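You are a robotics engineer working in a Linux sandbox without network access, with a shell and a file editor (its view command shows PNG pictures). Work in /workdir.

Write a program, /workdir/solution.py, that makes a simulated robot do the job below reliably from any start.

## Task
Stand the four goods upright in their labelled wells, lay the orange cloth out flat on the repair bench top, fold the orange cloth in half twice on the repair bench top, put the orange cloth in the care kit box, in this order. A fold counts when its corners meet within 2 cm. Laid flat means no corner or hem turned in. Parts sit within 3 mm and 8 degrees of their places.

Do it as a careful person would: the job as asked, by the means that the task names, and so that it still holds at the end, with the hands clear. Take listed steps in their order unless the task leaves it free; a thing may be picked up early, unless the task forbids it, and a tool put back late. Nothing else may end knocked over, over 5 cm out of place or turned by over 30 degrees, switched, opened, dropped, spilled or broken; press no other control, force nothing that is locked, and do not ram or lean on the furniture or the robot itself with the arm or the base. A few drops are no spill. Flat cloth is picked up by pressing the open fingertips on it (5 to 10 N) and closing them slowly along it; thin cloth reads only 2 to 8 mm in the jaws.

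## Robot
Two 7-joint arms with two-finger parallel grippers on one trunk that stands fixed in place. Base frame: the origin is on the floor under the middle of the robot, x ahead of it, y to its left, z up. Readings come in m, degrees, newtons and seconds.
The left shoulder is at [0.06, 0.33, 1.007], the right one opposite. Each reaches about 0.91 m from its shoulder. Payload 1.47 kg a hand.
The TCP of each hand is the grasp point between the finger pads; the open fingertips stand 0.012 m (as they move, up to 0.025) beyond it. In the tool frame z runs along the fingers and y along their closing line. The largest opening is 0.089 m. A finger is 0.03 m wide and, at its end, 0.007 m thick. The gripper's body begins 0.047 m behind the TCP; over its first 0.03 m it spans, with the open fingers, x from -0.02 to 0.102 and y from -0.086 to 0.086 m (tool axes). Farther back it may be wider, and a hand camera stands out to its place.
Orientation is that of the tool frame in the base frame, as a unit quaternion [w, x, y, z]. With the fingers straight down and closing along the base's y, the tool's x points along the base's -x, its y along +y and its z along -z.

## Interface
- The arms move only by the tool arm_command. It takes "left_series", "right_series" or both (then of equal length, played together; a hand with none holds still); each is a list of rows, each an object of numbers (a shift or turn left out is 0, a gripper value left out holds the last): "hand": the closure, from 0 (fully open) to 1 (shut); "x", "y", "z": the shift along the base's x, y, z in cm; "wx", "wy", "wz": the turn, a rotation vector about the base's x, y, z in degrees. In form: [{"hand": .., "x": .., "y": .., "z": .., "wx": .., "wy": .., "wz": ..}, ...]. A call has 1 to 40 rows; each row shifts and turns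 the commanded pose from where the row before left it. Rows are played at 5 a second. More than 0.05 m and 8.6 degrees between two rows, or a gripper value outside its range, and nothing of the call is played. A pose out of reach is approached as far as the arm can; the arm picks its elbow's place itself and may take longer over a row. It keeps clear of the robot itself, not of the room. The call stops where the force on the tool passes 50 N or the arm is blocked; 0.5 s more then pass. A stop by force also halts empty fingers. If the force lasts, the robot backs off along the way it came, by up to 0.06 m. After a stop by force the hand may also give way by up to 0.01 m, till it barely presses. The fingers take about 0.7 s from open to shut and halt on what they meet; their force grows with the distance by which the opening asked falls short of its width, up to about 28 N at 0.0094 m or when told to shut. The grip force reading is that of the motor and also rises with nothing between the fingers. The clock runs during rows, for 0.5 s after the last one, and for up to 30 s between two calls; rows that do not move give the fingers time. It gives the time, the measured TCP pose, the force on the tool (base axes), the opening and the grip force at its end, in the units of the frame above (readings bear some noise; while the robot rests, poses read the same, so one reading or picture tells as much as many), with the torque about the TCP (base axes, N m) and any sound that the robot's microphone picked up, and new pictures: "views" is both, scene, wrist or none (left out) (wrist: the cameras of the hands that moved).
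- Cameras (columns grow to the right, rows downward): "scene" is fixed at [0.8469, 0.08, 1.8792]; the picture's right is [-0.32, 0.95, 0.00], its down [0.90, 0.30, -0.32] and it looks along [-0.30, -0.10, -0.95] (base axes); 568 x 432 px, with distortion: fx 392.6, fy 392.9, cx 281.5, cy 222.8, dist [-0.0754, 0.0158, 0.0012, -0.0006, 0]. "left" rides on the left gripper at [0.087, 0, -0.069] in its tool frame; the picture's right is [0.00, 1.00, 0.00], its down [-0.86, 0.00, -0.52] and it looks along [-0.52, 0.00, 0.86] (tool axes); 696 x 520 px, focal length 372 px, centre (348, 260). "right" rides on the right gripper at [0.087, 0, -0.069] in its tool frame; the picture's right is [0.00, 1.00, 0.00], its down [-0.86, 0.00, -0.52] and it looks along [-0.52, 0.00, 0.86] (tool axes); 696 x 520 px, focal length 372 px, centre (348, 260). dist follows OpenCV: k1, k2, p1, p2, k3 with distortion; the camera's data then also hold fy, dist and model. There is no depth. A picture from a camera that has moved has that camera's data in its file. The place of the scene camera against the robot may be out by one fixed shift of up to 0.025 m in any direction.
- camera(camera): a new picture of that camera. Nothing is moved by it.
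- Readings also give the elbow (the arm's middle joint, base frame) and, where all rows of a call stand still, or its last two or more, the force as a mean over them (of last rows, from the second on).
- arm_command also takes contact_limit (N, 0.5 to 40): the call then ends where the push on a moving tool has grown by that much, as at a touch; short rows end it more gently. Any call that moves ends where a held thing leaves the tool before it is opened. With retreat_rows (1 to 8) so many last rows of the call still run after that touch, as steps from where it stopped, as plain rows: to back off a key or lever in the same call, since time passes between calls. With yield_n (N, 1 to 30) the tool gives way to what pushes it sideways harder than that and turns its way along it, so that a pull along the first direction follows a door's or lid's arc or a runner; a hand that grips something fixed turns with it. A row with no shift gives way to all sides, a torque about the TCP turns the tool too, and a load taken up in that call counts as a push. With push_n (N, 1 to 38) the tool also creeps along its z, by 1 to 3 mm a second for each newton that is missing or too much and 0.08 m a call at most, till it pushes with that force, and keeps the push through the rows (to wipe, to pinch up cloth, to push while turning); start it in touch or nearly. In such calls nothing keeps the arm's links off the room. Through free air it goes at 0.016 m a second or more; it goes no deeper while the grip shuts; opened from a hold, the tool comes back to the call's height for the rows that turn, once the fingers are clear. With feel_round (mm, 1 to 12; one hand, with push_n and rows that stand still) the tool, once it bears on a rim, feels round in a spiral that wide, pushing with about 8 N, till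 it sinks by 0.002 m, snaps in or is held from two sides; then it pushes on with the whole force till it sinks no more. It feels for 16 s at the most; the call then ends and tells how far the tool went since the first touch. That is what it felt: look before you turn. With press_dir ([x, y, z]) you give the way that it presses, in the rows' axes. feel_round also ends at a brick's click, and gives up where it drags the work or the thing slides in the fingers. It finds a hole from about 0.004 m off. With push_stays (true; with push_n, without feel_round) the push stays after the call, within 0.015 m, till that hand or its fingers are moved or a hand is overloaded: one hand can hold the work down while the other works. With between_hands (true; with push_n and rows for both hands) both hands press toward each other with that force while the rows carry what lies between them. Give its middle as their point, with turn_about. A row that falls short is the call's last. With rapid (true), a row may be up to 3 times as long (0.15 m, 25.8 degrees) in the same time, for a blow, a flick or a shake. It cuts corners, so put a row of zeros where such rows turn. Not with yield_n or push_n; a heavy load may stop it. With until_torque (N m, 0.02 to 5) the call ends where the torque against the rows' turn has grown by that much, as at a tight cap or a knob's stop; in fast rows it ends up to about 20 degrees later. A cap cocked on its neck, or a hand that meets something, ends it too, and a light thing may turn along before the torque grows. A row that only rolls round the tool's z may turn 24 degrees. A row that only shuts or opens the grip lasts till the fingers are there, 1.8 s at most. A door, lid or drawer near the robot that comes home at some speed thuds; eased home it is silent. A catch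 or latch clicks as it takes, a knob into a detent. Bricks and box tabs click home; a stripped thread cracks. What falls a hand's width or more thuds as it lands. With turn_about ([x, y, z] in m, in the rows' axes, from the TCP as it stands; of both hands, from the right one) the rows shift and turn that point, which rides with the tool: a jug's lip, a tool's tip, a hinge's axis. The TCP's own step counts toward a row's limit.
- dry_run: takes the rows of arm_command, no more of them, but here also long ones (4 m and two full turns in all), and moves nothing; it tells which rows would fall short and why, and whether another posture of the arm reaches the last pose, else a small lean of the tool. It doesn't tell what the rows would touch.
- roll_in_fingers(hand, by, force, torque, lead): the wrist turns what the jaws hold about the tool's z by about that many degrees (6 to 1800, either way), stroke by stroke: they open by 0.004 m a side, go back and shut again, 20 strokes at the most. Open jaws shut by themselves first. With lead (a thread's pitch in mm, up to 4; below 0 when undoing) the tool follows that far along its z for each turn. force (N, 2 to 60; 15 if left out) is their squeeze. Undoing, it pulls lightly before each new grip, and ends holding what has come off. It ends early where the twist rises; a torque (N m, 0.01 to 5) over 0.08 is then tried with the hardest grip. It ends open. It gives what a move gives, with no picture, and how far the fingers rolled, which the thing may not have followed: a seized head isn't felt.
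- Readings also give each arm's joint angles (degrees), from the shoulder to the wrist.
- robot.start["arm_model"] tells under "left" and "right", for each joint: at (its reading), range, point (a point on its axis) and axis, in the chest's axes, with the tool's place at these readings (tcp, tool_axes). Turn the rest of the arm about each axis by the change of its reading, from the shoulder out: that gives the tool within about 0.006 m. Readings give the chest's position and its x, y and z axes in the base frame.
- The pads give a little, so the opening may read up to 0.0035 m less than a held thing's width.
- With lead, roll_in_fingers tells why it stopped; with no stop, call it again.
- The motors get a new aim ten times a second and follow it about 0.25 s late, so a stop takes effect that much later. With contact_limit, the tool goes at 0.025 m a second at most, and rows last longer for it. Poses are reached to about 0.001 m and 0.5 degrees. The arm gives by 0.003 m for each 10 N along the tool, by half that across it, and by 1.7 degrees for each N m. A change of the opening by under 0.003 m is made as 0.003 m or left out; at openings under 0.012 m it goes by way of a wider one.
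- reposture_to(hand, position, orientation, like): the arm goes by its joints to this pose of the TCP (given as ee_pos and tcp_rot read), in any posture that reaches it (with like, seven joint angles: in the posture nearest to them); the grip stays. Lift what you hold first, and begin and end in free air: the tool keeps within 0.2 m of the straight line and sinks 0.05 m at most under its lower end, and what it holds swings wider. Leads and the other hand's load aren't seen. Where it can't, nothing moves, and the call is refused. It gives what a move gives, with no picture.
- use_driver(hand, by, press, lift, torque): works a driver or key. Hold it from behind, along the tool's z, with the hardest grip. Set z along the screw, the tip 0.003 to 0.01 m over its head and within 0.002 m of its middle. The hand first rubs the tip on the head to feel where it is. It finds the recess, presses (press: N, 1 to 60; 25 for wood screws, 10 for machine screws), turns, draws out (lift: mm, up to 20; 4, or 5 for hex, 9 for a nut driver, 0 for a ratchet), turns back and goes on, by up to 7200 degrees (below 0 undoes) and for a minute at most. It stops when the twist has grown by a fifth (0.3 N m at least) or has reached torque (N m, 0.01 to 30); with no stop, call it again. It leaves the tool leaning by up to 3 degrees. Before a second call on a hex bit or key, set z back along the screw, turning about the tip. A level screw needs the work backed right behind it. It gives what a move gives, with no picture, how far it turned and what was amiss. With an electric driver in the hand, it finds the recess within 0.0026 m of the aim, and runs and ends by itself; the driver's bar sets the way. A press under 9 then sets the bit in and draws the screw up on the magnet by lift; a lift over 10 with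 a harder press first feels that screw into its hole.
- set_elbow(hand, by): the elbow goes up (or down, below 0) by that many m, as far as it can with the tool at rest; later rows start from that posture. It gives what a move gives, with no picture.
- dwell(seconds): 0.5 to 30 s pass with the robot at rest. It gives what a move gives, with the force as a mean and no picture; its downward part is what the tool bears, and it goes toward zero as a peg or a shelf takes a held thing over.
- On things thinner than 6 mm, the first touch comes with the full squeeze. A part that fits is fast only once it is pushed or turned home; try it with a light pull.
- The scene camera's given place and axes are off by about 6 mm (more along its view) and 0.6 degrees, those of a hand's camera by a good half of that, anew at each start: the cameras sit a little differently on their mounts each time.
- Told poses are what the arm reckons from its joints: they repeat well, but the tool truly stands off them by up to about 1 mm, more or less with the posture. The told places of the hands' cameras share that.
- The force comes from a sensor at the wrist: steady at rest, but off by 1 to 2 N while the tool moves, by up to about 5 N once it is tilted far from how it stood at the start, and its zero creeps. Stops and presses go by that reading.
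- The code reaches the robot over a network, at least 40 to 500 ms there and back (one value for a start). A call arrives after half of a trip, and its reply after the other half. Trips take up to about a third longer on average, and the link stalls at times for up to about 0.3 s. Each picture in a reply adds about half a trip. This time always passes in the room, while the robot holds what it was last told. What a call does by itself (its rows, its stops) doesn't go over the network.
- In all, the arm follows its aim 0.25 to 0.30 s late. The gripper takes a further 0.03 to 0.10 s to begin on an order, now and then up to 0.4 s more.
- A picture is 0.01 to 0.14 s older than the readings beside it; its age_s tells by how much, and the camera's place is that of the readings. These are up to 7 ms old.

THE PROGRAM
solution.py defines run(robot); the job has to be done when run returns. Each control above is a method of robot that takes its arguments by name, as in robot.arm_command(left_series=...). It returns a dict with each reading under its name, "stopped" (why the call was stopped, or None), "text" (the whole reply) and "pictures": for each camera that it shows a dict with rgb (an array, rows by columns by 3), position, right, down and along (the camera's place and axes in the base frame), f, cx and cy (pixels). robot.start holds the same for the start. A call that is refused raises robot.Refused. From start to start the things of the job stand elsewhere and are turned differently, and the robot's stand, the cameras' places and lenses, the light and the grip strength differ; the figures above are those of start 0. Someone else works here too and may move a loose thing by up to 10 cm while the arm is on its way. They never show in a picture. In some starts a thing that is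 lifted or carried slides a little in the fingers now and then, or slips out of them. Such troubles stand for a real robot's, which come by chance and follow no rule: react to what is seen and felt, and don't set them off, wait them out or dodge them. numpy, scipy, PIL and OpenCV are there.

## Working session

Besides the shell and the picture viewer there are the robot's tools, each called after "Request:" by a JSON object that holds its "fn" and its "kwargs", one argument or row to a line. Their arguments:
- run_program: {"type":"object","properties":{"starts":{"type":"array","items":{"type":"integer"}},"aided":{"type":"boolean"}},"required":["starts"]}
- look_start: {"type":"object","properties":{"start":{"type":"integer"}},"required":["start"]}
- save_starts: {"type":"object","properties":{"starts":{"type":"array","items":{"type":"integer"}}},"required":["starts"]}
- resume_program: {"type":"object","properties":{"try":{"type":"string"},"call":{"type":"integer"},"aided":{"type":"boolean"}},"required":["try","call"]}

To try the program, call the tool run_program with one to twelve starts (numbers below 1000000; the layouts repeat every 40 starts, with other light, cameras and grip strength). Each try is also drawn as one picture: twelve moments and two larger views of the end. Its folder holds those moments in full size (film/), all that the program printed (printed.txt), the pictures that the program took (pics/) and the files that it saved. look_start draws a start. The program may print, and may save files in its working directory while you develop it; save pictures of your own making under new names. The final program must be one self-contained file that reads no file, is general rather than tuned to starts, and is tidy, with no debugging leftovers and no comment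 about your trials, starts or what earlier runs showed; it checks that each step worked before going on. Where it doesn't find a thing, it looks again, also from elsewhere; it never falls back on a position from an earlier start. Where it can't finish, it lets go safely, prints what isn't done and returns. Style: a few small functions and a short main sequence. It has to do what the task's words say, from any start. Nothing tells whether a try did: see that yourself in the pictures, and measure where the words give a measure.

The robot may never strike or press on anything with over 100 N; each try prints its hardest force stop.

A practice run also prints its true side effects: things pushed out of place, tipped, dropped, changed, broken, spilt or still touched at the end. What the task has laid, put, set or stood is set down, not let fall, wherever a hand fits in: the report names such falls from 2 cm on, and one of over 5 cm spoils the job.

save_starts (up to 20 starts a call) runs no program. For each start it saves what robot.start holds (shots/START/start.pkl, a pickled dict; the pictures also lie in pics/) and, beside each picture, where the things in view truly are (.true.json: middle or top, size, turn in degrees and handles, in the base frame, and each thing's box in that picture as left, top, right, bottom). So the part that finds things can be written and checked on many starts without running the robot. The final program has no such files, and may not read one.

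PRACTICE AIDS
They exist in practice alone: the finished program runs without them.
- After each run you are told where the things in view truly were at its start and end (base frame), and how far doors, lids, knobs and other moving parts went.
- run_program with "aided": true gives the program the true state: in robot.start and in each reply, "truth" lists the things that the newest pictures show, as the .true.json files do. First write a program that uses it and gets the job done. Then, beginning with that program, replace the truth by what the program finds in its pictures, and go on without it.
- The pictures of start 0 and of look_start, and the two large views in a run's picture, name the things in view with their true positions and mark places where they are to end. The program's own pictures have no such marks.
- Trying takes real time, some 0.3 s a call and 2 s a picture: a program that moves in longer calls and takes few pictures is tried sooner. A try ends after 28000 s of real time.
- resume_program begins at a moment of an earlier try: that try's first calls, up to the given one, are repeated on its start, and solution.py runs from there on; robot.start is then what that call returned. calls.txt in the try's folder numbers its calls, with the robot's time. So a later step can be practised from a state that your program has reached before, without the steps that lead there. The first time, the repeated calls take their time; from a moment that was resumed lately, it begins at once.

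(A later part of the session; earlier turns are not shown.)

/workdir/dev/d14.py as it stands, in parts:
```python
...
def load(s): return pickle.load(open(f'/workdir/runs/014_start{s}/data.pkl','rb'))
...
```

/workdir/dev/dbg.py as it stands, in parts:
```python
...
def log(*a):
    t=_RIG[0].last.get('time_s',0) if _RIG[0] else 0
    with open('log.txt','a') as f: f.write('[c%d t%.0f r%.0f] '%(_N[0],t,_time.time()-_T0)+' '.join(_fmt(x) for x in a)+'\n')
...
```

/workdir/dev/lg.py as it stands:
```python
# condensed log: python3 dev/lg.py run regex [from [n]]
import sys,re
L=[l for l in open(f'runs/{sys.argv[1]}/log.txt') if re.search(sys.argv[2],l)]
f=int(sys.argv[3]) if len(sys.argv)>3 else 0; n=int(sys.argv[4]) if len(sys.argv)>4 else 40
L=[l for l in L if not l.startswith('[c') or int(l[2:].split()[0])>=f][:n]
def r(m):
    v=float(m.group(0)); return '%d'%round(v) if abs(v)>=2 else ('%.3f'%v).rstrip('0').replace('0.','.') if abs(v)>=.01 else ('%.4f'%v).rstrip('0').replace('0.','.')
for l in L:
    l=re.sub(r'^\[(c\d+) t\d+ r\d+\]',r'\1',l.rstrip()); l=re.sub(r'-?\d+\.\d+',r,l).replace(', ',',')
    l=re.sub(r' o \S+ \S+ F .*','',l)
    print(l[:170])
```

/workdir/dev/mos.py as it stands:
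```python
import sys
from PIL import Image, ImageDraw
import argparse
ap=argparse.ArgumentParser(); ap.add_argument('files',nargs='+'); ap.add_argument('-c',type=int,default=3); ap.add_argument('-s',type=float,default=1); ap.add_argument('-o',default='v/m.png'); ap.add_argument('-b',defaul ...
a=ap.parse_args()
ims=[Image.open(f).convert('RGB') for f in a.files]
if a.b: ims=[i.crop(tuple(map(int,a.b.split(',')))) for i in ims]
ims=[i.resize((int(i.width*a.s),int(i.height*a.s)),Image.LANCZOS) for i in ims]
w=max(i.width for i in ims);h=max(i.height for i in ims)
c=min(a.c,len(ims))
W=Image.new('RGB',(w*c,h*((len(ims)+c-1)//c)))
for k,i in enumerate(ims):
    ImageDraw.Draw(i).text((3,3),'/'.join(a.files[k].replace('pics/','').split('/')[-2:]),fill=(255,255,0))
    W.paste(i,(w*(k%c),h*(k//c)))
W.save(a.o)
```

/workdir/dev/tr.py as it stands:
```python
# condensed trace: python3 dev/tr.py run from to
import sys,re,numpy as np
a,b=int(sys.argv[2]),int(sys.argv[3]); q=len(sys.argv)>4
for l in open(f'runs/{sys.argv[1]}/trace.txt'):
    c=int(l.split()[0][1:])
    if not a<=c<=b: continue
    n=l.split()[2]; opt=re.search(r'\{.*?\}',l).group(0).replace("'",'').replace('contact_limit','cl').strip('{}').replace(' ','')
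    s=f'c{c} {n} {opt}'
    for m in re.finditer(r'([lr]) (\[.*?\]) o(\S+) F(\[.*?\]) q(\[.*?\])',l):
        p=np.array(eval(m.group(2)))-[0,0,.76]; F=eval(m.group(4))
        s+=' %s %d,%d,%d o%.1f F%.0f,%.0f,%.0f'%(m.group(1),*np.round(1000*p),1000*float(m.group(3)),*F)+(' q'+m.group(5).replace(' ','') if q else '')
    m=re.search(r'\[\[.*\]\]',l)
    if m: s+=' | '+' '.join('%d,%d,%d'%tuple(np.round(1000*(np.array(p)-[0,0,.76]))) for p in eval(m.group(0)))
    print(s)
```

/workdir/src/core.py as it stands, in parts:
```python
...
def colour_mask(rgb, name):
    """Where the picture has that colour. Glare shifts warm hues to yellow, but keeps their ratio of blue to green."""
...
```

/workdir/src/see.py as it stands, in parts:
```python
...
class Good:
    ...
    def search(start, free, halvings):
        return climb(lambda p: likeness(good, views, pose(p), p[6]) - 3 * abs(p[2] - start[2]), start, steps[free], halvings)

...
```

Request:
{"fn": "run_program", "kwargs": {
  "starts": [12,13,14,16,17,18,19,21,22,23],
  "aided": true
}}

```text
start 12: the program ran to its end; ended at 933 s after 384 calls; force stops 0; side effects: none; picture: runs/036_start12/film.png
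truly, at the start (base frame, m): screen spray middle [0.578, -0.021, 0.774], turned 65.0 degrees; green tube of cotton buds middle [0.562, -0.221, 0.807], turned -134.0 degrees; red dust brush middle [0.619, -0.171, 0.815], turned -115.0 degrees; yellow felt squeegee middle [0.591, -0.233, 0.802], turned -115.0 degrees; orange cloth middle [0.651, 0.117, 0.782], its own corners [[0.601, 0.127, 0.763], [0.643, 0.03, 0.761], [0.601, 0.086, 0.763], [0.682, 0.232, 0.761]], 23% lying open; repair bench top top [0.825, 0.36, 0.76], turned -90.0 degrees; care kit box top [0.615, 0.38, 0.764], turned -90.0 degrees; bagged phone case middle [0.587, -0.723, 0.903], turned 160.0 degrees; bagged phone case middle [0.625, -0.723, 0.903], turned 160.0 degrees; bagged phone case middle [0.663, -0.723, 0.903], turned 160.0 degrees; bagged phone case middle [0.701, -0.723, 0.903], turned 160.0 degrees; bagged phone case middle [0.755, -0.723, 0.901], turned 160.0 degrees
truly, at the end (base frame, m): screen spray middle [0.753, 0.453, 0.812], turned -39.0 degrees; green tube of cotton buds middle [0.752, 0.409, 0.805], turned -103.0 degrees; red dust brush middle [0.753, 0.372, 0.813], turned 12.0 degrees; yellow felt squeegee middle [0.753, 0.313, 0.8], turned -91.0 degrees; orange cloth middle [0.536, -0.01, 0.758], its own corners [[0.47, 0.089, 0.681], [0.667, 0.106, 0.776], [0.627, -0.175, 0.76], [0.457, -0.119, 0.744]], 65% lying open; repair bench top top [0.825, 0.36, 0.76], turned -90.0 degrees; care kit box top [0.616, 0.377, 0.764], turned -91.0 degrees; care kit box middle [0.652, 0.377, 0.773], turned -91.0 degrees; goods stand middle [0.627, -0.156, 0.772], turned -115.0 degrees; phone main board middle [0.84, 0.36, 0.761], turned -78.0 degrees; holder clamp knob middle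 [0.914, -0.347, 0.767], turned to 0.0 degrees (shut 0.0, open 5400.0); job card middle [0.796, 0.601, 0.76], turned -91.0 degrees
truly, parts that move: tweezers leg turns from 0 (shut) to 5 (open) degrees: -0 at the start, -0 to -0 on the way, -0 at the end; holder clamp knob turns from 0 (shut) to 5400 (open) degrees: 0 at the start, 0 to 0 on the way, 0 at the end; holder jaw slides from 0 (shut) to 45 (open) mm: 0 at the start, 0 to 0 on the way, 0 at the end
Not done: fold and pack cloth (the cloth does not slide to the edge)
Not done: the cloth is not packed.

start 13: the program ran to its end; ended at 620 s after 274 calls; force stops 0; side effects: none; picture: runs/036_start13/film.png
truly, at the start (base frame, m): screen spray middle [0.69, -0.277, 0.774], turned 86.0 degrees; green tube of cotton buds middle [0.584, -0.157, 0.801], turned 1.0 degrees; red dust brush middle [0.588, -0.346, 0.815], turned -96.0 degrees; yellow felt squeegee middle [0.581, -0.414, 0.802], turned -96.0 degrees; orange cloth middle [0.581, 0.023, 0.779], its own corners [[0.545, 0.006, 0.761], [0.627, -0.085, 0.761], [0.541, -0.038, 0.773], [0.594, 0.13, 0.761]], 22% lying open; repair bench top top [0.825, 0.26, 0.76], turned -90.0 degrees; care kit box top [0.615, 0.28, 0.764], turned -90.0 degrees; goods stand middle [0.59, -0.328, 0.771], turned -96.0 degrees; care kit box middle [0.65, 0.28, 0.773], turned -90.0 degrees
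truly, at the end (base frame, m): screen spray middle [0.751, 0.356, 0.812], turned -53.0 degrees; green tube of cotton buds middle [0.751, 0.311, 0.805], turned 36.0 degrees; red dust brush middle [0.752, 0.274, 0.813], turned -46.0 degrees; yellow felt squeegee middle [0.751, 0.215, 0.8], turned -90.0 degrees; orange cloth middle [0.542, -0.112, 0.751], its own corners [[0.683, -0.228, 0.768], [0.472, -0.243, 0.689], [0.469, 0.031, 0.684], [0.683, 0.0, 0.761]], 66% lying open; repair bench top top [0.825, 0.26, 0.76], turned -90.0 degrees; care kit box top [0.615, 0.278, 0.764], turned -90.0 degrees; goods stand middle [0.589, -0.329, 0.772], turned -97.0 degrees; care kit box middle [0.65, 0.278, 0.773], turned -90.0 degrees; phone main board middle [0.84, 0.26, 0.761], turned -78.0 degrees; job card middle [0.795, 0.5, 0.76], turned -90.0 degrees; screen cleaning sponge middle [0.9, 0.39, 0.77]
truly, parts that move: heating plate knob turns from 0 (shut) to 120 (open) degrees: 0 at the start, 0 to 0 on the way, 0 at the end; holder clamp knob turns from 0 (shut) to 5400 (open) degrees: 0 at the start, 0 to 0 on the way, 0 at the end
Not done: fold and pack cloth (the cloth does not slide to the edge)
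Not done: the cloth is not packed.

start 14: the program ran to its end; ended at 551 s after 228 calls; force stops 0; side effects: none; picture: runs/036_start14/film.png
truly, at the start (base frame, m): screen spray middle [0.693, -0.149, 0.808], turned 49.0 degrees; green tube of cotton buds middle [0.504, -0.353, 0.801], turned 100.0 degrees; red dust brush middle [0.57, -0.333, 0.815], turned -90.0 degrees; yellow felt squeegee middle [0.57, -0.401, 0.802], turned -90.0 degrees; orange cloth middle [0.604, 0.043, 0.78], its own corners [[0.573, 0.009, 0.761], [0.661, -0.053, 0.761], [0.599, -0.037, 0.787], [0.622, 0.167, 0.775]], 24% lying open; repair bench top top [0.825, 0.26, 0.76], turned -90.0 degrees; care kit box top [0.615, 0.28, 0.764], turned -90.0 degrees; goods stand middle [0.57, -0.315, 0.771], turned -90.0 degrees
truly, at the end (base frame, m): screen spray middle [0.752, 0.36, 0.812], turned 85.0 degrees; green tube of cotton buds middle [0.751, 0.315, 0.805], turned 161.0 degrees; red dust brush middle [0.751, 0.277, 0.813], turned -37.0 degrees; yellow felt squeegee middle [0.75, 0.22, 0.8], turned -90.0 degrees; orange cloth middle [0.59, -0.092, 0.764], its own corners [[0.448, -0.207, 0.753], [0.737, -0.185, 0.761], [0.707, 0.046, 0.761], [0.47, 0.015, 0.762]], 70% lying open; repair bench top top [0.825, 0.26, 0.76], turned -90.0 degrees; care kit box top [0.614, 0.281, 0.764], turned -90.0 degrees; goods stand middle [0.571, -0.314, 0.771], turned -90.0 degrees; care kit box middle [0.65, 0.281, 0.773], turned -90.0 degrees; phone main board middle [0.84, 0.26, 0.761], turned -78.0 degrees; job card middle [0.795, 0.5, 0.76], turned -90.0 degrees; screen cleaning sponge middle [0.9, 0.39, 0.77]
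truly, parts that move: heating plate knob turns from 0 (shut) to 120 (open) degrees: 0 at the start, 0 to 0 on the way, 0 at the end; holder clamp knob turns from 0 (shut) to 5400 (open) degrees: 0 at the start, 0 to 0 on the way, 0 at the end; tweezers leg turns from 0 (shut) to 5 (open) degrees: -0 at the start, -0 to -0 on the way, -0 at the end; holder jaw slides from 0 (shut) to 45 (open) mm: 0 at the start, 0 to 0 on the way, 0 at the end
Not done: fold and pack cloth (the cloth does not slide to the edge)
Not done: the cloth is not packed.

start 16: the program ran to its end; ended at 547 s after 244 calls; force stops 0; side effects: none; picture: runs/036_start16/film.png
truly, at the start (base frame, m): screen spray middle [0.605, -0.413, 0.814], turned -103.0 degrees; green tube of cotton buds middle [0.675, -0.134, 0.801], turned -55.0 degrees; red dust brush middle [0.56, -0.346, 0.815], turned -88.0 degrees; yellow felt squeegee middle [0.562, -0.414, 0.802], turned -88.0 degrees; orange cloth middle [0.647, 0.046, 0.783], its own corners [[0.605, 0.036, 0.761], [0.66, -0.052, 0.761], [0.59, -0.006, 0.761], [0.676, 0.148, 0.761]], 23% lying open; repair bench top top [0.825, 0.26, 0.76], turned -90.0 degrees; care kit box top [0.615, 0.28, 0.764], turned -90.0 degrees; goods stand middle [0.559, -0.328, 0.771], turned -88.0 degrees
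truly, at the end (base frame, m): screen spray middle [0.75, 0.357, 0.812], turned -38.0 degrees; green tube of cotton buds middle [0.751, 0.314, 0.805], turned 61.0 degrees; red dust brush middle [0.752, 0.275, 0.813], turned -37.0 degrees; yellow felt squeegee middle [0.75, 0.217, 0.8], turned -90.0 degrees; orange cloth middle [0.555, -0.094, 0.762], its own corners [[0.461, -0.224, 0.764], [0.635, -0.261, 0.761], [0.719, 0.008, 0.768], [0.45, 0.049, 0.735]], 78% lying open; repair bench top top [0.825, 0.26, 0.76], turned -90.0 degrees; care kit box top [0.614, 0.28, 0.764], turned -90.0 degrees; goods stand middle [0.561, -0.328, 0.772], turned -89.0 degrees; care kit box middle [0.65, 0.28, 0.773], turned -90.0 degrees; phone main board middle [0.84, 0.26, 0.761], turned -78.0 degrees; job card middle [0.795, 0.5, 0.76], turned -90.0 degrees; screen cleaning sponge middle [0.9, 0.39, 0.77]
truly, parts that move: holder clamp knob turns from 0 (shut) to 5400 (open) degrees: 0 at the start, 0 to 0 on the way, 0 at the end; tweezers leg turns from 0 (shut) to 5 (open) degrees: -0 at the start, -0 to -0 on the way, -0 at the end; holder jaw slides from 0 (shut) to 45 (open) mm: 0 at the start, 0 to 0 on the way, 0 at the end; heating plate knob turns from 0 (shut) to 120 (open) degrees: 0 at the start, 0 to 0 on the way, 0 at the end
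Not done: fold and pack cloth (the cloth does not slide to the edge)
Not done: the cloth is not packed.

start 17: the program ran to its end; ended at 702 s after 308 calls; force stops 0; side effects: none; picture: runs/036_start17/film.png
truly, at the start (base frame, m): screen spray middle [0.724, -0.357, 0.814], turned 127.0 degrees; green tube of cotton buds middle [0.53, -0.163, 0.801], turned -178.0 degrees; red dust brush middle [0.685, -0.304, 0.815], turned -90.0 degrees; yellow felt squeegee middle [0.684, -0.372, 0.802], turned -90.0 degrees; orange cloth middle [0.651, 0.04, 0.777], its own corners [[0.608, 0.039, 0.761], [0.631, -0.069, 0.761], [0.583, 0.012, 0.772], [0.743, 0.099, 0.761]], 24% lying open; repair bench top top [0.825, 0.26, 0.76], turned -90.0 degrees; care kit box top [0.615, 0.28, 0.764], turned -90.0 degrees; bagged phone case middle [0.587, -0.823, 0.903], turned 160.0 degrees; bagged phone case middle [0.701, -0.823, 0.903], turned 160.0 degrees
truly, at the end (base frame, m): screen spray middle [0.751, 0.357, 0.812], turned -166.0 degrees; green tube of cotton buds middle [0.751, 0.314, 0.805], turned -51.0 degrees; red dust brush middle [0.751, 0.276, 0.813], turned 55.0 degrees; yellow felt squeegee middle [0.752, 0.217, 0.8], turned -90.0 degrees; orange cloth middle [0.551, -0.077, 0.752], its own corners [[0.69, 0.061, 0.761], [0.461, 0.065, 0.698], [0.461, -0.216, 0.69], [0.676, -0.223, 0.76]], 74% lying open; repair bench top top [0.825, 0.26, 0.76], turned -90.0 degrees; care kit box top [0.615, 0.279, 0.764], turned -90.0 degrees; care kit box middle [0.65, 0.279, 0.773], turned -90.0 degrees; goods stand middle [0.684, -0.285, 0.772], turned -90.0 degrees; phone main board middle [0.84, 0.26, 0.761], turned -78.0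 degrees; job card middle [0.795, 0.5, 0.76], turned -90.0 degrees; screen cleaning sponge middle [0.9, 0.39, 0.77]
truly, parts that move: holder jaw slides from 0 (shut) to 45 (open) mm: 0 at the start, 0 to 0 on the way, 0 at the end; tweezers leg turns from 0 (shut) to 5 (open) degrees: -0 at the start, -0 to -0 on the way, -0 at the end; heating plate knob turns from 0 (shut) to 120 (open) degrees: 0 at the start, 0 to 0 on the way, 0 at the end; holder clamp knob turns from 0 (shut) to 5400 (open) degrees: 0 at the start, 0 to 0 on the way, 0 at the end
Not done: fold and pack cloth (the cloth does not slide to the edge)
Not done: the cloth is not packed.

start 18: the program ran to its end; ended at 517 s after 225 calls; force stops 0; side effects: none; picture: runs/036_start18/film.png
truly, at the start (base frame, m): screen spray middle [0.532, -0.125, 0.808], turned 36.0 degrees; green tube of cotton buds middle [0.647, -0.161, 0.801], turned 107.0 degrees; red dust brush middle [0.57, -0.333, 0.815], turned -90.0 degrees; yellow felt squeegee middle [0.57, -0.401, 0.802], turned -90.0 degrees; orange cloth middle [0.642, -0.025, 0.779], its own corners [[0.602, -0.04, 0.761], [0.675, -0.128, 0.761], [0.596, -0.068, 0.766], [0.635, 0.105, 0.761]], 25% lying open; repair bench top top [0.825, 0.26, 0.76], turned -90.0 degrees; care kit box top [0.615, 0.28, 0.764], turned -90.0 degrees; care kit box middle [0.65, 0.28, 0.773], turned -90.0 degrees; goods stand middle [0.57, -0.315, 0.771], turned -90.0 degrees
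truly, at the end (base frame, m): screen spray middle [0.757, 0.36, 0.812], turned 76.0 degrees; green tube of cotton buds middle [0.757, 0.315, 0.805], turned -91.0 degrees; red dust brush middle [0.758, 0.277, 0.813], turned -48.0 degrees; yellow felt squeegee middle [0.759, 0.218, 0.8], turned -89.0 degrees; orange cloth middle [0.562, -0.101, 0.76], its own corners [[0.703, -0.236, 0.761], [0.678, 0.047, 0.761], [0.458, -0.008, 0.685], [0.438, -0.171, 0.732]], 74% lying open; repair bench top top [0.825, 0.26, 0.76], turned -90.0 degrees; care kit box top [0.62, 0.28, 0.764], turned -89.0 degrees; goods stand middle [0.568, -0.317, 0.772], turned -90.0 degrees; care kit box middle [0.656, 0.28, 0.773], turned -89.0 degrees; phone main board middle [0.84, 0.26, 0.761], turned -78.0 degrees; job card middle [0.795, 0.5, 0.76], turned -90.0 degrees; screen cleaning sponge middle [0.9, 0.39, 0.77]
truly, parts that move: holder jaw slides from 0 (shut) to 45 (open) mm: 0 at the start, 0 to 0 on the way, 0 at the end; heating plate knob turns from 0 (shut) to 120 (open) degrees: 0 at the start, 0 to 0 on the way, 0 at the end; holder clamp knob turns from 0 (shut) to 5400 (open) degrees: 0 at the start, 0 to 0 on the way, 0 at the end
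Not done: fold and pack cloth (the cloth does not slide to the edge)
Not done: the cloth is not packed.

start 19: the program ran to its end; ended at 359 s after 157 calls; force stops 0; side effects: none; picture: runs/036_start19/film.png
truly, at the start (base frame, m): screen spray middle [0.636, -0.412, 0.808], turned -132.0 degrees; green tube of cotton buds middle [0.548, -0.336, 0.801], turned -101.0 degrees; red dust brush middle [0.697, -0.217, 0.815], turned -94.0 degrees; yellow felt squeegee middle [0.692, -0.285, 0.802], turned -94.0 degrees; orange cloth middle [0.571, -0.022, 0.783], its own corners [[0.539, -0.044, 0.773], [0.6, -0.094, 0.761], [0.531, -0.048, 0.767], [0.579, 0.095, 0.761]], 20% lying open; repair bench top top [0.825, 0.26, 0.76], turned -90.0 degrees; care kit box top [0.615, 0.28, 0.764], turned -90.0 degrees; bagged phone case middle [0.587, -0.823, 0.903], turned 160.0 degrees; bagged phone case middle [0.625, -0.823, 0.903], turned 160.0 degrees; care kit box middle [0.65, 0.28, 0.773], turned -90.0 degrees; bagged phone case middle [0.663, -0.823, 0.903], turned 160.0 degrees
truly, at the end (base frame, m): screen spray middle [0.751, 0.359, 0.812], turned -77.0 degrees; green tube of cotton buds middle [0.751, 0.314, 0.805], turned 35.0 degrees; red dust brush middle [0.751, 0.276, 0.813], turned -49.0 degrees; yellow felt squeegee middle [0.752, 0.219, 0.8], turned -90.0 degrees; orange cloth middle [0.578, -0.007, 0.775], its own corners [[0.554, -0.02, 0.764], [0.585, -0.115, 0.768], [0.539, -0.053, 0.761], [0.552, 0.116, 0.761]], 23% lying open; repair bench top top [0.825, 0.26, 0.76], turned -90.0 degrees; care kit box top [0.615, 0.28, 0.764], turned -90.0 degrees; care kit box middle [0.65, 0.28, 0.773], turned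 -90.0 degrees; goods stand middle [0.695, -0.199, 0.771], turned -94.0 degrees; phone main board middle [0.84, 0.26, 0.761], turned -78.0 degrees; job card middle [0.795, 0.5, 0.76], turned -90.0 degrees; screen cleaning sponge middle [0.9, 0.39, 0.77]
truly, parts that move: holder clamp knob turns from 0 (shut) to 5400 (open) degrees: 0 at the start, 0 to 0 on the way, 0 at the end; tweezers leg turns from 0 (shut) to 5 (open) degrees: -0 at the start, -0 to -0 on the way, -0 at the end; holder jaw slides from 0 (shut) to 45 (open) mm: 0 at the start, 0 to 0 on the way, 0 at the end
Not done: fold and pack cloth (a pose is out of reach)
Not done: the cloth is not packed.

start 21: the program ran to its end; ended at 499 s after 213 calls; force stops 0; side effects: none; picture: runs/036_start21/film.png
truly, at the start (base frame, m): screen spray middle [0.694, -0.173, 0.808], turned 121.0 degrees; green tube of cotton buds middle [0.627, -0.272, 0.801], turned 125.0 degrees; red dust brush middle [0.54, -0.274, 0.815], turned -89.0 degrees; yellow felt squeegee middle [0.542, -0.342, 0.802], turned -89.0 degrees; orange cloth middle [0.557, -0.008, 0.782], its own corners [[0.505, -0.013, 0.761], [0.536, -0.128, 0.761], [0.502, -0.057, 0.78], [0.603, 0.09, 0.761]], 22% lying open; repair bench top top [0.825, 0.26, 0.76], turned -90.0 degrees; care kit box top [0.615, 0.28, 0.764], turned -90.0 degrees; bagged phone case middle [0.587, -0.823, 0.903], turned 160.0 degrees; care kit box middle [0.65, 0.28, 0.773], turned -90.0 degrees; bagged phone case middle [0.625, -0.823, 0.903], turned 160.0 degrees; bagged phone case middle [0.663, -0.823, 0.903], turned 160.0 degrees
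truly, at the end (base frame, m): screen spray middle [0.76, 0.362, 0.812], turned 158.0 degrees; green tube of cotton buds middle [0.76, 0.318, 0.805], turned -167.0 degrees; red dust brush middle [0.76, 0.28, 0.813], turned -34.0 degrees; yellow felt squeegee middle [0.759, 0.222, 0.8], turned -90.0 degrees; orange cloth middle [0.537, -0.092, 0.747], its own corners [[0.473, -0.224, 0.677], [0.671, -0.205, 0.761], [0.672, 0.029, 0.761], [0.46, 0.039, 0.672]], 61% lying open; repair bench top top [0.825, 0.26, 0.76], turned -90.0 degrees; care kit box top [0.622, 0.283, 0.764], turned -90.0 degrees; care kit box middle [0.658, 0.283, 0.773], turned -90.0 degrees; goods stand middle [0.541, -0.254, 0.772], turned -88.0 degrees; phone main board middle [0.84, 0.26, 0.761], turned -78.0 degrees; job card middle [0.795, 0.5, 0.76], turned -90.0 degrees; screen cleaning sponge middle [0.9, 0.39, 0.77]
truly, parts that move: heating plate knob turns from 0 (shut) to 120 (open) degrees: 0 at the start, 0 to 0 on the way, 0 at the end; tweezers leg turns from 0 (shut) to 5 (open) degrees: -0 at the start, -0 to -0 on the way, -0 at the end; holder jaw slides from 0 (shut) to 45 (open) mm: 0 at the start, 0 to 0 on the way, 0 at the end; holder clamp knob turns from 0 (shut) to 5400 (open) degrees: 0 at the start, 0 to 0 on the way, 0 at the end
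Not done: fold and pack cloth (the cloth does not slide to the edge)
Not done: the cloth is not packed.

start 22: the program ran to its end; ended at 648 s after 278 calls; force stops 0; side effects: none; picture: runs/036_start22/film.png
truly, at the start (base frame, m): screen spray middle [0.607, -0.258, 0.814], turned -115.0 degrees; green tube of cotton buds middle [0.669, -0.398, 0.801], turned -117.0 degrees; red dust brush middle [0.566, -0.3, 0.815], turned -88.0 degrees; yellow felt squeegee middle [0.568, -0.368, 0.802], turned -88.0 degrees; orange cloth middle [0.69, 0.017, 0.78], its own corners [[0.637, 0.01, 0.761], [0.686, -0.077, 0.761], [0.628, -0.026, 0.77], [0.72, 0.133, 0.761]], 21% lying open; repair bench top top [0.825, 0.26, 0.76], turned -90.0 degrees; care kit box top [0.615, 0.28, 0.764], turned -90.0 degrees; goods stand middle [0.565, -0.282, 0.771], turned -88.0 degrees; care kit box middle [0.65, 0.28, 0.773], turned -90.0 degrees
truly, at the end (base frame, m): screen spray middle [0.758, 0.358, 0.812], turned -58.0 degrees; green tube of cotton buds middle [0.758, 0.314, 0.805], turned 14.0 degrees; red dust brush middle [0.757, 0.275, 0.813], turned 98.0 degrees; yellow felt squeegee middle [0.755, 0.216, 0.8], turned -90.0 degrees; orange cloth middle [0.545, -0.082, 0.753], its own corners [[0.711, 0.009, 0.766], [0.453, 0.056, 0.722], [0.456, -0.191, 0.661], [0.653, -0.213, 0.763]], 64% lying open; repair bench top top [0.825, 0.26, 0.76], turned -90.0 degrees; care kit box top [0.62, 0.28, 0.764], turned -90.0 degrees; care kit box middle [0.656, 0.28, 0.773], turned -90.0 degrees; goods stand middle [0.563, -0.282, 0.772], turned -89.0 degrees; phone main board middle [0.84, 0.26, 0.761], turned -78.0 degrees; job card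 middle [0.795, 0.5, 0.76], turned -90.0 degrees; screen cleaning sponge middle [0.9, 0.39, 0.77]
truly, parts that move: holder clamp knob turns from 0 (shut) to 5400 (open) degrees: 0 at the start, 0 to 0 on the way, 0 at the end; tweezers leg turns from 0 (shut) to 5 (open) degrees: -0 at the start, -0 to -0 on the way, -0 at the end; holder jaw slides from 0 (shut) to 45 (open) mm: 0 at the start, 0 to 0 on the way, 0 at the end; heating plate knob turns from 0 (shut) to 120 (open) degrees: 0 at the start, 0 to 0 on the way, 0 at the end
Not done: fold and pack cloth (the cloth does not slide to the edge)
Not done: the cloth is not packed.

start 23: the program ran to its end; ended at 486 s after 213 calls; force stops 0; side effects: none; picture: runs/036_start23/film.png
truly, at the start (base frame, m): screen spray middle [0.536, -0.229, 0.808], turned -2.0 degrees; green tube of cotton buds middle [0.621, -0.219, 0.801], turned -50.0 degrees; red dust brush middle [0.57, -0.433, 0.815], turned -90.0 degrees; yellow felt squeegee middle [0.57, -0.501, 0.802], turned -90.0 degrees; orange cloth middle [0.593, -0.065, 0.779], its own corners [[0.555, -0.079, 0.761], [0.602, -0.161, 0.761], [0.523, -0.131, 0.761], [0.606, 0.069, 0.76]], 30% lying open; repair bench top top [0.825, 0.16, 0.76], turned -90.0 degrees; care kit box top [0.615, 0.18, 0.764], turned -90.0 degrees; goods stand middle [0.57, -0.415, 0.771], turned -90.0 degrees; care kit box middle [0.65, 0.18, 0.773], turned -90.0 degrees
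truly, at the end (base frame, m): screen spray middle [0.759, 0.26, 0.812], turned 49.0 degrees; green tube of cotton buds middle [0.76, 0.214, 0.805], turned 64.0 degrees; red dust brush middle [0.759, 0.178, 0.813], turned -36.0 degrees; yellow felt squeegee middle [0.762, 0.119, 0.8], turned -90.0 degrees; orange cloth middle [0.597, -0.154, 0.763], its own corners [[0.461, -0.303, 0.754], [0.446, -0.069, 0.749], [0.724, -0.001, 0.761], [0.751, -0.257, 0.761]], 82% lying open; repair bench top top [0.825, 0.16, 0.76], turned -90.0 degrees; care kit box top [0.623, 0.18, 0.764], turned -90.0 degrees; goods stand middle [0.572, -0.41, 0.772], turned -90.0 degrees; care kit box middle [0.658, 0.18, 0.773], turned -90.0 degrees; phone main board middle [0.84, 0.16, 0.761], turned -78.0 degrees; job card middle [0.795, 0.4, 0.76], turned -90.0 degrees; screen cleaning sponge middle [0.9, 0.29, 0.77]
truly, parts that move: heating plate knob turns from 0 (shut) to 120 (open) degrees: 0 at the start, 0 to 0 on the way, 0 at the end; holder clamp knob turns from 0 (shut) to 5400 (open) degrees: 0 at the start, 0 to 0 on the way, 0 at the end; holder jaw slides from 0 (shut) to 45 (open) mm: 0 at the start, 0 to 0 on the way, 0 at the end
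Not done: fold and pack cloth (the cloth does not slide to the edge)
Not done: the cloth is not packed.
```

```bash
cd /workdir; cat > dev/sm.py <<'E'
# one line per start: sequence of cloth moves with areas
import sys,re,glob
for d in sorted(glob.glob(f'runs/{sys.argv[1]}_*'),key=lambda d:int(d.split('start')[1])):
    out=[]; last=None
    for l in open(d+'/log.txt'):
        c=l.split()[0][1:] if l.startswith('[c') else ''
        if m:=re.search(r'\] shape (\d) (\S+)',l):
            t='%s:%.2f'%(m[1],float(m[2])) if m[1]!='0' else '%.2f'%float(m[2])
            if not out or not out[-1][-1].isdigit(): out.append(c+'='+t.replace('0.','.'))
        elif '] pair' in l: out.append('FLIP' if 'True' in l else 'spread')
        elif '] drag' in l: out.append('DRAG')
        elif '] strokes' in l: out.append('stroke')
        elif m:=re.search(r'\] short (\S+)',l):
            if float(m[1])>0.1: out.append('(short %.1f)'%float(m[1]))
        elif 'TROUBLE' in l or 'Error' in l or 'NOTE' in l: out.append('<'+c+' '+l.split('] ',1)[-1].replace('TROUBLE ','').strip()[:60]+'>')
    print(d.split('_start')[1],' '.join(out))
E
python3 dev/sm.py 036; python3 dev/mos.py runs/036_start12/o_*cloth.png runs/036_start17/o_*cloth.png runs/036_start22/o_*cloth.png runs/036_start19/o_*cloth.png -c 11 -s 0.32
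```

```text
12 <c86 NOTE left hand out of reach, approached as far as the arm ca> <c86 stand_goods a pose is out of reach> <c139 NOTE left hand out of reach, approached as far as the arm ca> <c139 stand_goods a pose is out of reach> c208=.22 spread c223=.20 spread <c228 in spread stopped in row 4 (right hand): the arm was blocked> c236=.31 spread c248=.57 spread c261=.97 FLIP c277=1.01 spread c302=.96 FLIP c317=1.01 stroke c334=1.01 <c371 fold_and_pack_cloth the cloth does not slide to the edge>
13 c138=.23 spread c159=.47 DRAG c171=.31 spread c186=.60 FLIP c207=.96 stroke c218=.96 FLIP c233=1.04 <c261 fold_and_pack_cloth the cloth does not slide to the edge>
14 c127=.26 spread c154=.51 spread c174=.99 FLIP c189=1.03 <c215 fold_and_pack_cloth the cloth does not slide to the edge>
16 c139=.23 spread c161=.68 spread c183=1.01 FLIP c198=1.02 <c230 fold_and_pack_cloth the cloth does not slide to the edge>
17 <c54 NOTE left hand out of reach, approached as far as the arm ca> c149=.24 spread c169=.43 DRAG c181=.27 spread c197=.51 spread c219=.94 spread c240=1.01 FLIP c255=1.02 stroke c269=1.03 <c295 fold_and_pack_cloth the cloth does not slide to the edge>
18 <c23 NOTE left hand out of reach, approached as far as the arm ca> c125=.25 spread c149=.53 spread c169=1.01 FLIP c184=1.03 <c212 fold_and_pack_cloth the cloth does not slide to the edge>
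19 c133=.12 spread <c137 NOTE left hand out of reach, approached as far as the arm ca> <c137 NOTE right hand out of reach, approached as far as the arm c> <c137 in spread stopped in row 4 (right hand): the arm was blocked> <c139 NOTE left hand out of reach, approached as far as the arm ca> <c139 fold_and_pack_cloth a pose is out of reach> <c142 NOTE left hand out of reach, approached as far as the arm ca>
21 c121=.21 spread c140=.54 spread c159=.99 FLIP c174=1.03 <c200 fold_and_pack_cloth the cloth does not slide to the edge>
22 <c79 NOTE heard thud> <c79 stand_goods stopped in row 13 (left hand): the held thing le> c178=.19 spread c198=.30 spread c223=.82 FLIP c239=1.02 <c265 fold_and_pack_cloth the cloth does not slide to the edge>
23 c136=.30 spread c158=1.01 FLIP c173=1.02 <c199 fold_and_pack_cloth the cloth does not slide to the edge>
```

View /workdir/v/m.png

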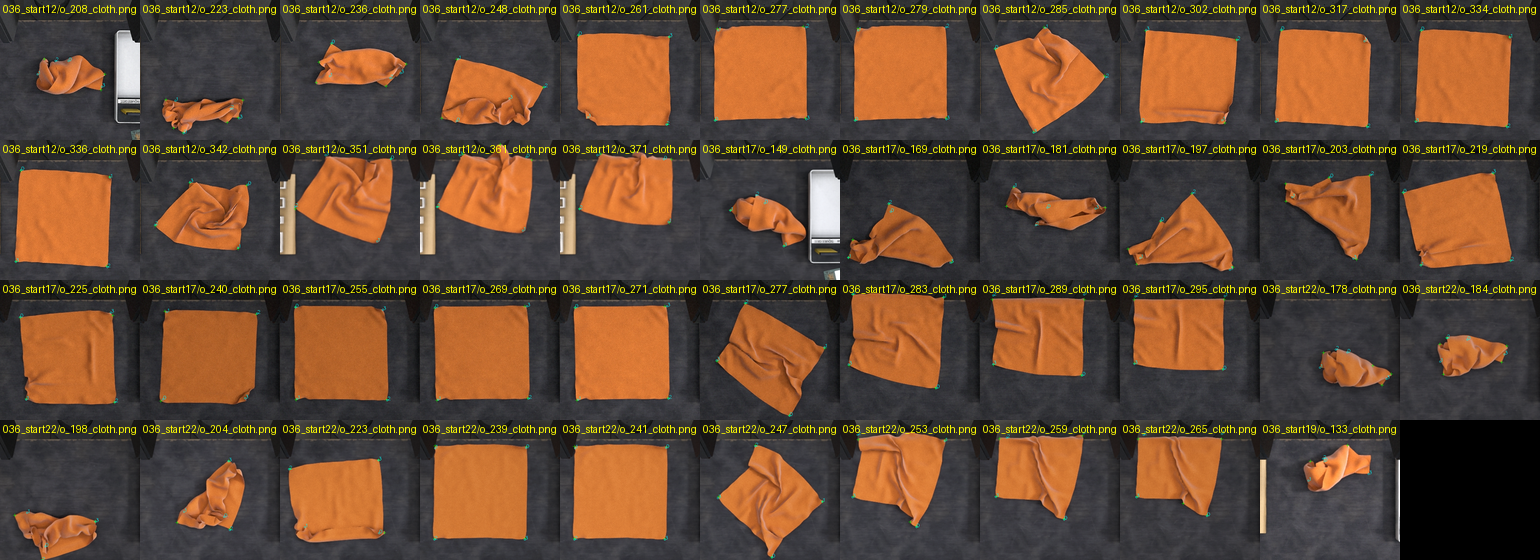

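```bash
cd /workdir && python3 dev/lg.py 036_start19 'pair|NOTE|STOP' 130 8 | cut -c1-200; python3 dev/tr.py 036_start19 134 143 q | cut -d'|' -f1; python3 dev/lg.py 036_start12 'pair|STOP' 222 2; python3 dev/tr.py 036_start12 224 229 q | cut -d'|' -f1;  python3 dev/lg.py 036_start12 'MOVE|NOTE|TROUBLE|released' 78 16; python3 dev/tr.py 036_start12 83 87 q | cut -d'|' -f1; python3 dev/tr.py 036_start17 54 54 q | cut -d'|' -f1; python3 dev/tr.py 036_start18 23 23 q | cut -d'|' -f1; python3 - <<'E'
import pickle
exec(open('src/core.py').read())
D=pickle.load(open('runs/036_start19/o_133.pkl','rb')); im=cv2.imdecode(D['rgb'],1)[80:270,230:530].copy()
m=colour_mask(im,'orange'); h=cv2.cvtColor(im.astype(np.float32)/255,cv2.COLOR_RGB2HSV)
miss=(m==0)&(im[...,0]>200); print(np.percentile(im[miss],[5,50,95],axis=0),np.percentile(h[miss],[5,50,95],axis=0))
cv2.drawContours(im,cv2.findContours(m,cv2.RETR_LIST,1)[0],-1,(255,0,255),1); cv2.imwrite('v/m.png',cv2.resize(im[...,::-1],None,fx=2,fy=2))
E
```

```text
c133 pair [[.488,.029],[.56,-.105]] False .067
c137 STOP stopped in row 4 (right hand): the arm was blocked (hand on the other arm); the commanded pose is no
c137 NOTE left hand out of reach,approached as far as the arm can row 3 (row 3: the arm would meet the other arm; short by .011 m and . degrees)
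c137 NOTE right hand out of reach,approached as far as the arm can row 3 (row 3: the arm would meet the other arm; short by .014 m and . degrees)
c139 NOTE left hand out of reach,approached as far as the arm can row 2 (row 2: the arm would meet the other arm; short by .019 m and . degrees)
c142 NOTE left hand out of reach,approached as far as the arm can row 1 (row 1: the arm would meet the other arm; short by .005 m and . degrees)
c134 n12  l 502,17,44 o53.8 F0,0,-0 q[28,26,7,110,-4,43,86] r 565,-88,44 o53.8 F0,0,0 q[6,30,21,106,-15,45,50] 
c135 n2 cl:8 l 503,16,25 o53.8 F0,0,-0 q[29,28,6,111,-5,40,88] r 566,-86,27 o55.0 F0,1,7 q[6,32,21,106,-15,43,50] 
c136 n8 push_n:7 l 525,1,26 o2.7 F-5,8,8 q[29,31,6,105,-4,41,88] r 578,-68,31 o7.4 F4,-8,10 q[8,35,20,100,-15,46,51] 
c137 n5  l 523,2,40 o2.7 F0,0,1 q[29,30,6,105,-4,43,88] r 576,-66,45 o3.9 F0,0,2 q[8,33,21,100,-14,47,51] 
c138 n3  r 575,-67,42 o88.9 F0,0,0 q[8,33,21,101,-14,47,51] 
c139 n12  l 521,3,47 o2.7 F0,0,-0 q[29,29,6,105,-4,44,88] 
c140 n2 cl:3 l 522,2,45 o2.7 F0,0,-0 q[29,29,6,105,-4,44,88] 
c141 n2  l 516,6,38 o50.7 F-10,6,-4 q[29,29,6,106,-4,43,88] 
c142 n7  l 516,7,40 o50.3 F-9,6,-5 q[29,29,6,106,-4,44,88] 
c143 n2  r 582,-73,47 o88.9 F10,-6,5 q[7,34,21,99,-13,48,50] 
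c223 pair [[.724,.135],[.723,-.107]] False .26
c228 STOP stopped in row 4 (right hand): the arm was blocked (hand on the other arm); the commanded pose is no
c224 n11  l 730,115,47 o53.6 F0,0,-0 q[12,52,12,68,-25,54,67] r 729,-88,48 o53.6 F-0,-1,0 q[18,53,14,70,-51,57,99] 
c225 n2 cl:8 l 730,115,28 o53.6 F-0,-0,3 q[12,53,12,69,-25,52,68] r 730,-88,29 o53.6 F0,-0,3 q[18,55,14,69,-52,55,100] 
c226 n8 push_n:7 l 754,110,32 o2.8 F1,-3,10 q[14,59,11,57,-25,56,67] r 753,-76,31 o8.8 F-0,1,2 q[20,62,13,57,-50,59,96] 
c227 n5  l 753,113,97 o2.8 F0,0,-0 q[14,55,11,55,-23,64,65] r 751,-77,96 o8.4 F-0,-1,0 q[20,56,14,57,-48,65,92] 
c228 n16  l 735,100,120 o2.8 F0,0,-0 q[14,49,11,61,-21,63,73] r 735,-71,116 o2.0 F-0,-1,1 q[19,51,16,61,-44,64,97] 
c229 n3  r 735,-72,114 o88.8 F-0,-1,0 q[19,51,16,61,-44,64,97] 
c82 MOVE spray left pick [.569,-.018,.789] -24 [41,-18] to [.751,.452,.764] 110 [15,-42]
c86 NOTE left hand out of reach,approached as far as the arm can row 26 (row 26: joint 1 at its end (1 is at the shoulder); short by .019 m and 3 degrees)
c86 TROUBLE stand_goods a pose is out of reach
c122 MOVE spray left pick [.75,.536,.789] 89 [.262,15] to [.608,-.025,.774] 180 [-15,.]
c130 released spray .91 tilt 90 err [-1.,2,.] true [.561,-.027,.774] tilt 90
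c135 MOVE spray left pick [.55,-.027,.789] -. [45,-.] to [.752,.455,.764] 110 [15,-42]
c139 NOTE left hand out of reach,approached as far as the arm can row 24 (row 24: joint 1 at its end (1 is at the shoulder); short by .026 m and 3 degrees)
c139 TROUBLE stand_goods a pose is out of reach
c175 MOVE spray left pick [.751,.436,.843] 89 [.262,15] to [.752,.455,.764] 85 [1.291,15]
c192 released spray .91 tilt 0 err [-.2,-.5,-4] true [.753,.453,.812] tilt 0 WELL [-.3,.3,.]
c228 TROUBLE in spread stopped in row 4 (right hand): the arm was blocked (hand on the other arm); the commanded pose is now the measured one
c371 TROUBLE fold_and_pack_cloth the cloth does not slide to the edge
c83 n7  l 568,-17,152 o43.6 F0,0,-0 q[-108,-20,145,128,14,-8,3] 
c84 n5 cl:6 l 569,-18,29 o43.6 F0,0,0 q[-122,-37,159,126,5,-25,15] 
c85 n2  l 568,-18,28 o27.6 F0,0,0 q[-123,-37,159,126,5,-25,15] 
c86 n29  l 741,458,188 o27.6 F0,0,-1 q[-175,-78,86,56,125,118,69] 
c87 n6 cl:3 l 741,459,84 o27.2 F0,1,0 q[-172,-86,90,62,127,113,62] 
c54 n13  l 368,-127,148 o88.8 F0,-0,0 q[142,48,-79,131,30,15,37] 
c23 n13  l 385,-79,148 o88.9 F0,4,-0 q[144,50,-83,136,59,17,3] 
[[213. 153. 110.]
 [254. 186. 139.]
 [255. 207. 176.]] [[17.01491737  0.29880473  0.83529413]
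 [23.81678963  0.43529403  0.99607843]
 [27.65624619  0.56126469  1.        ]]
```

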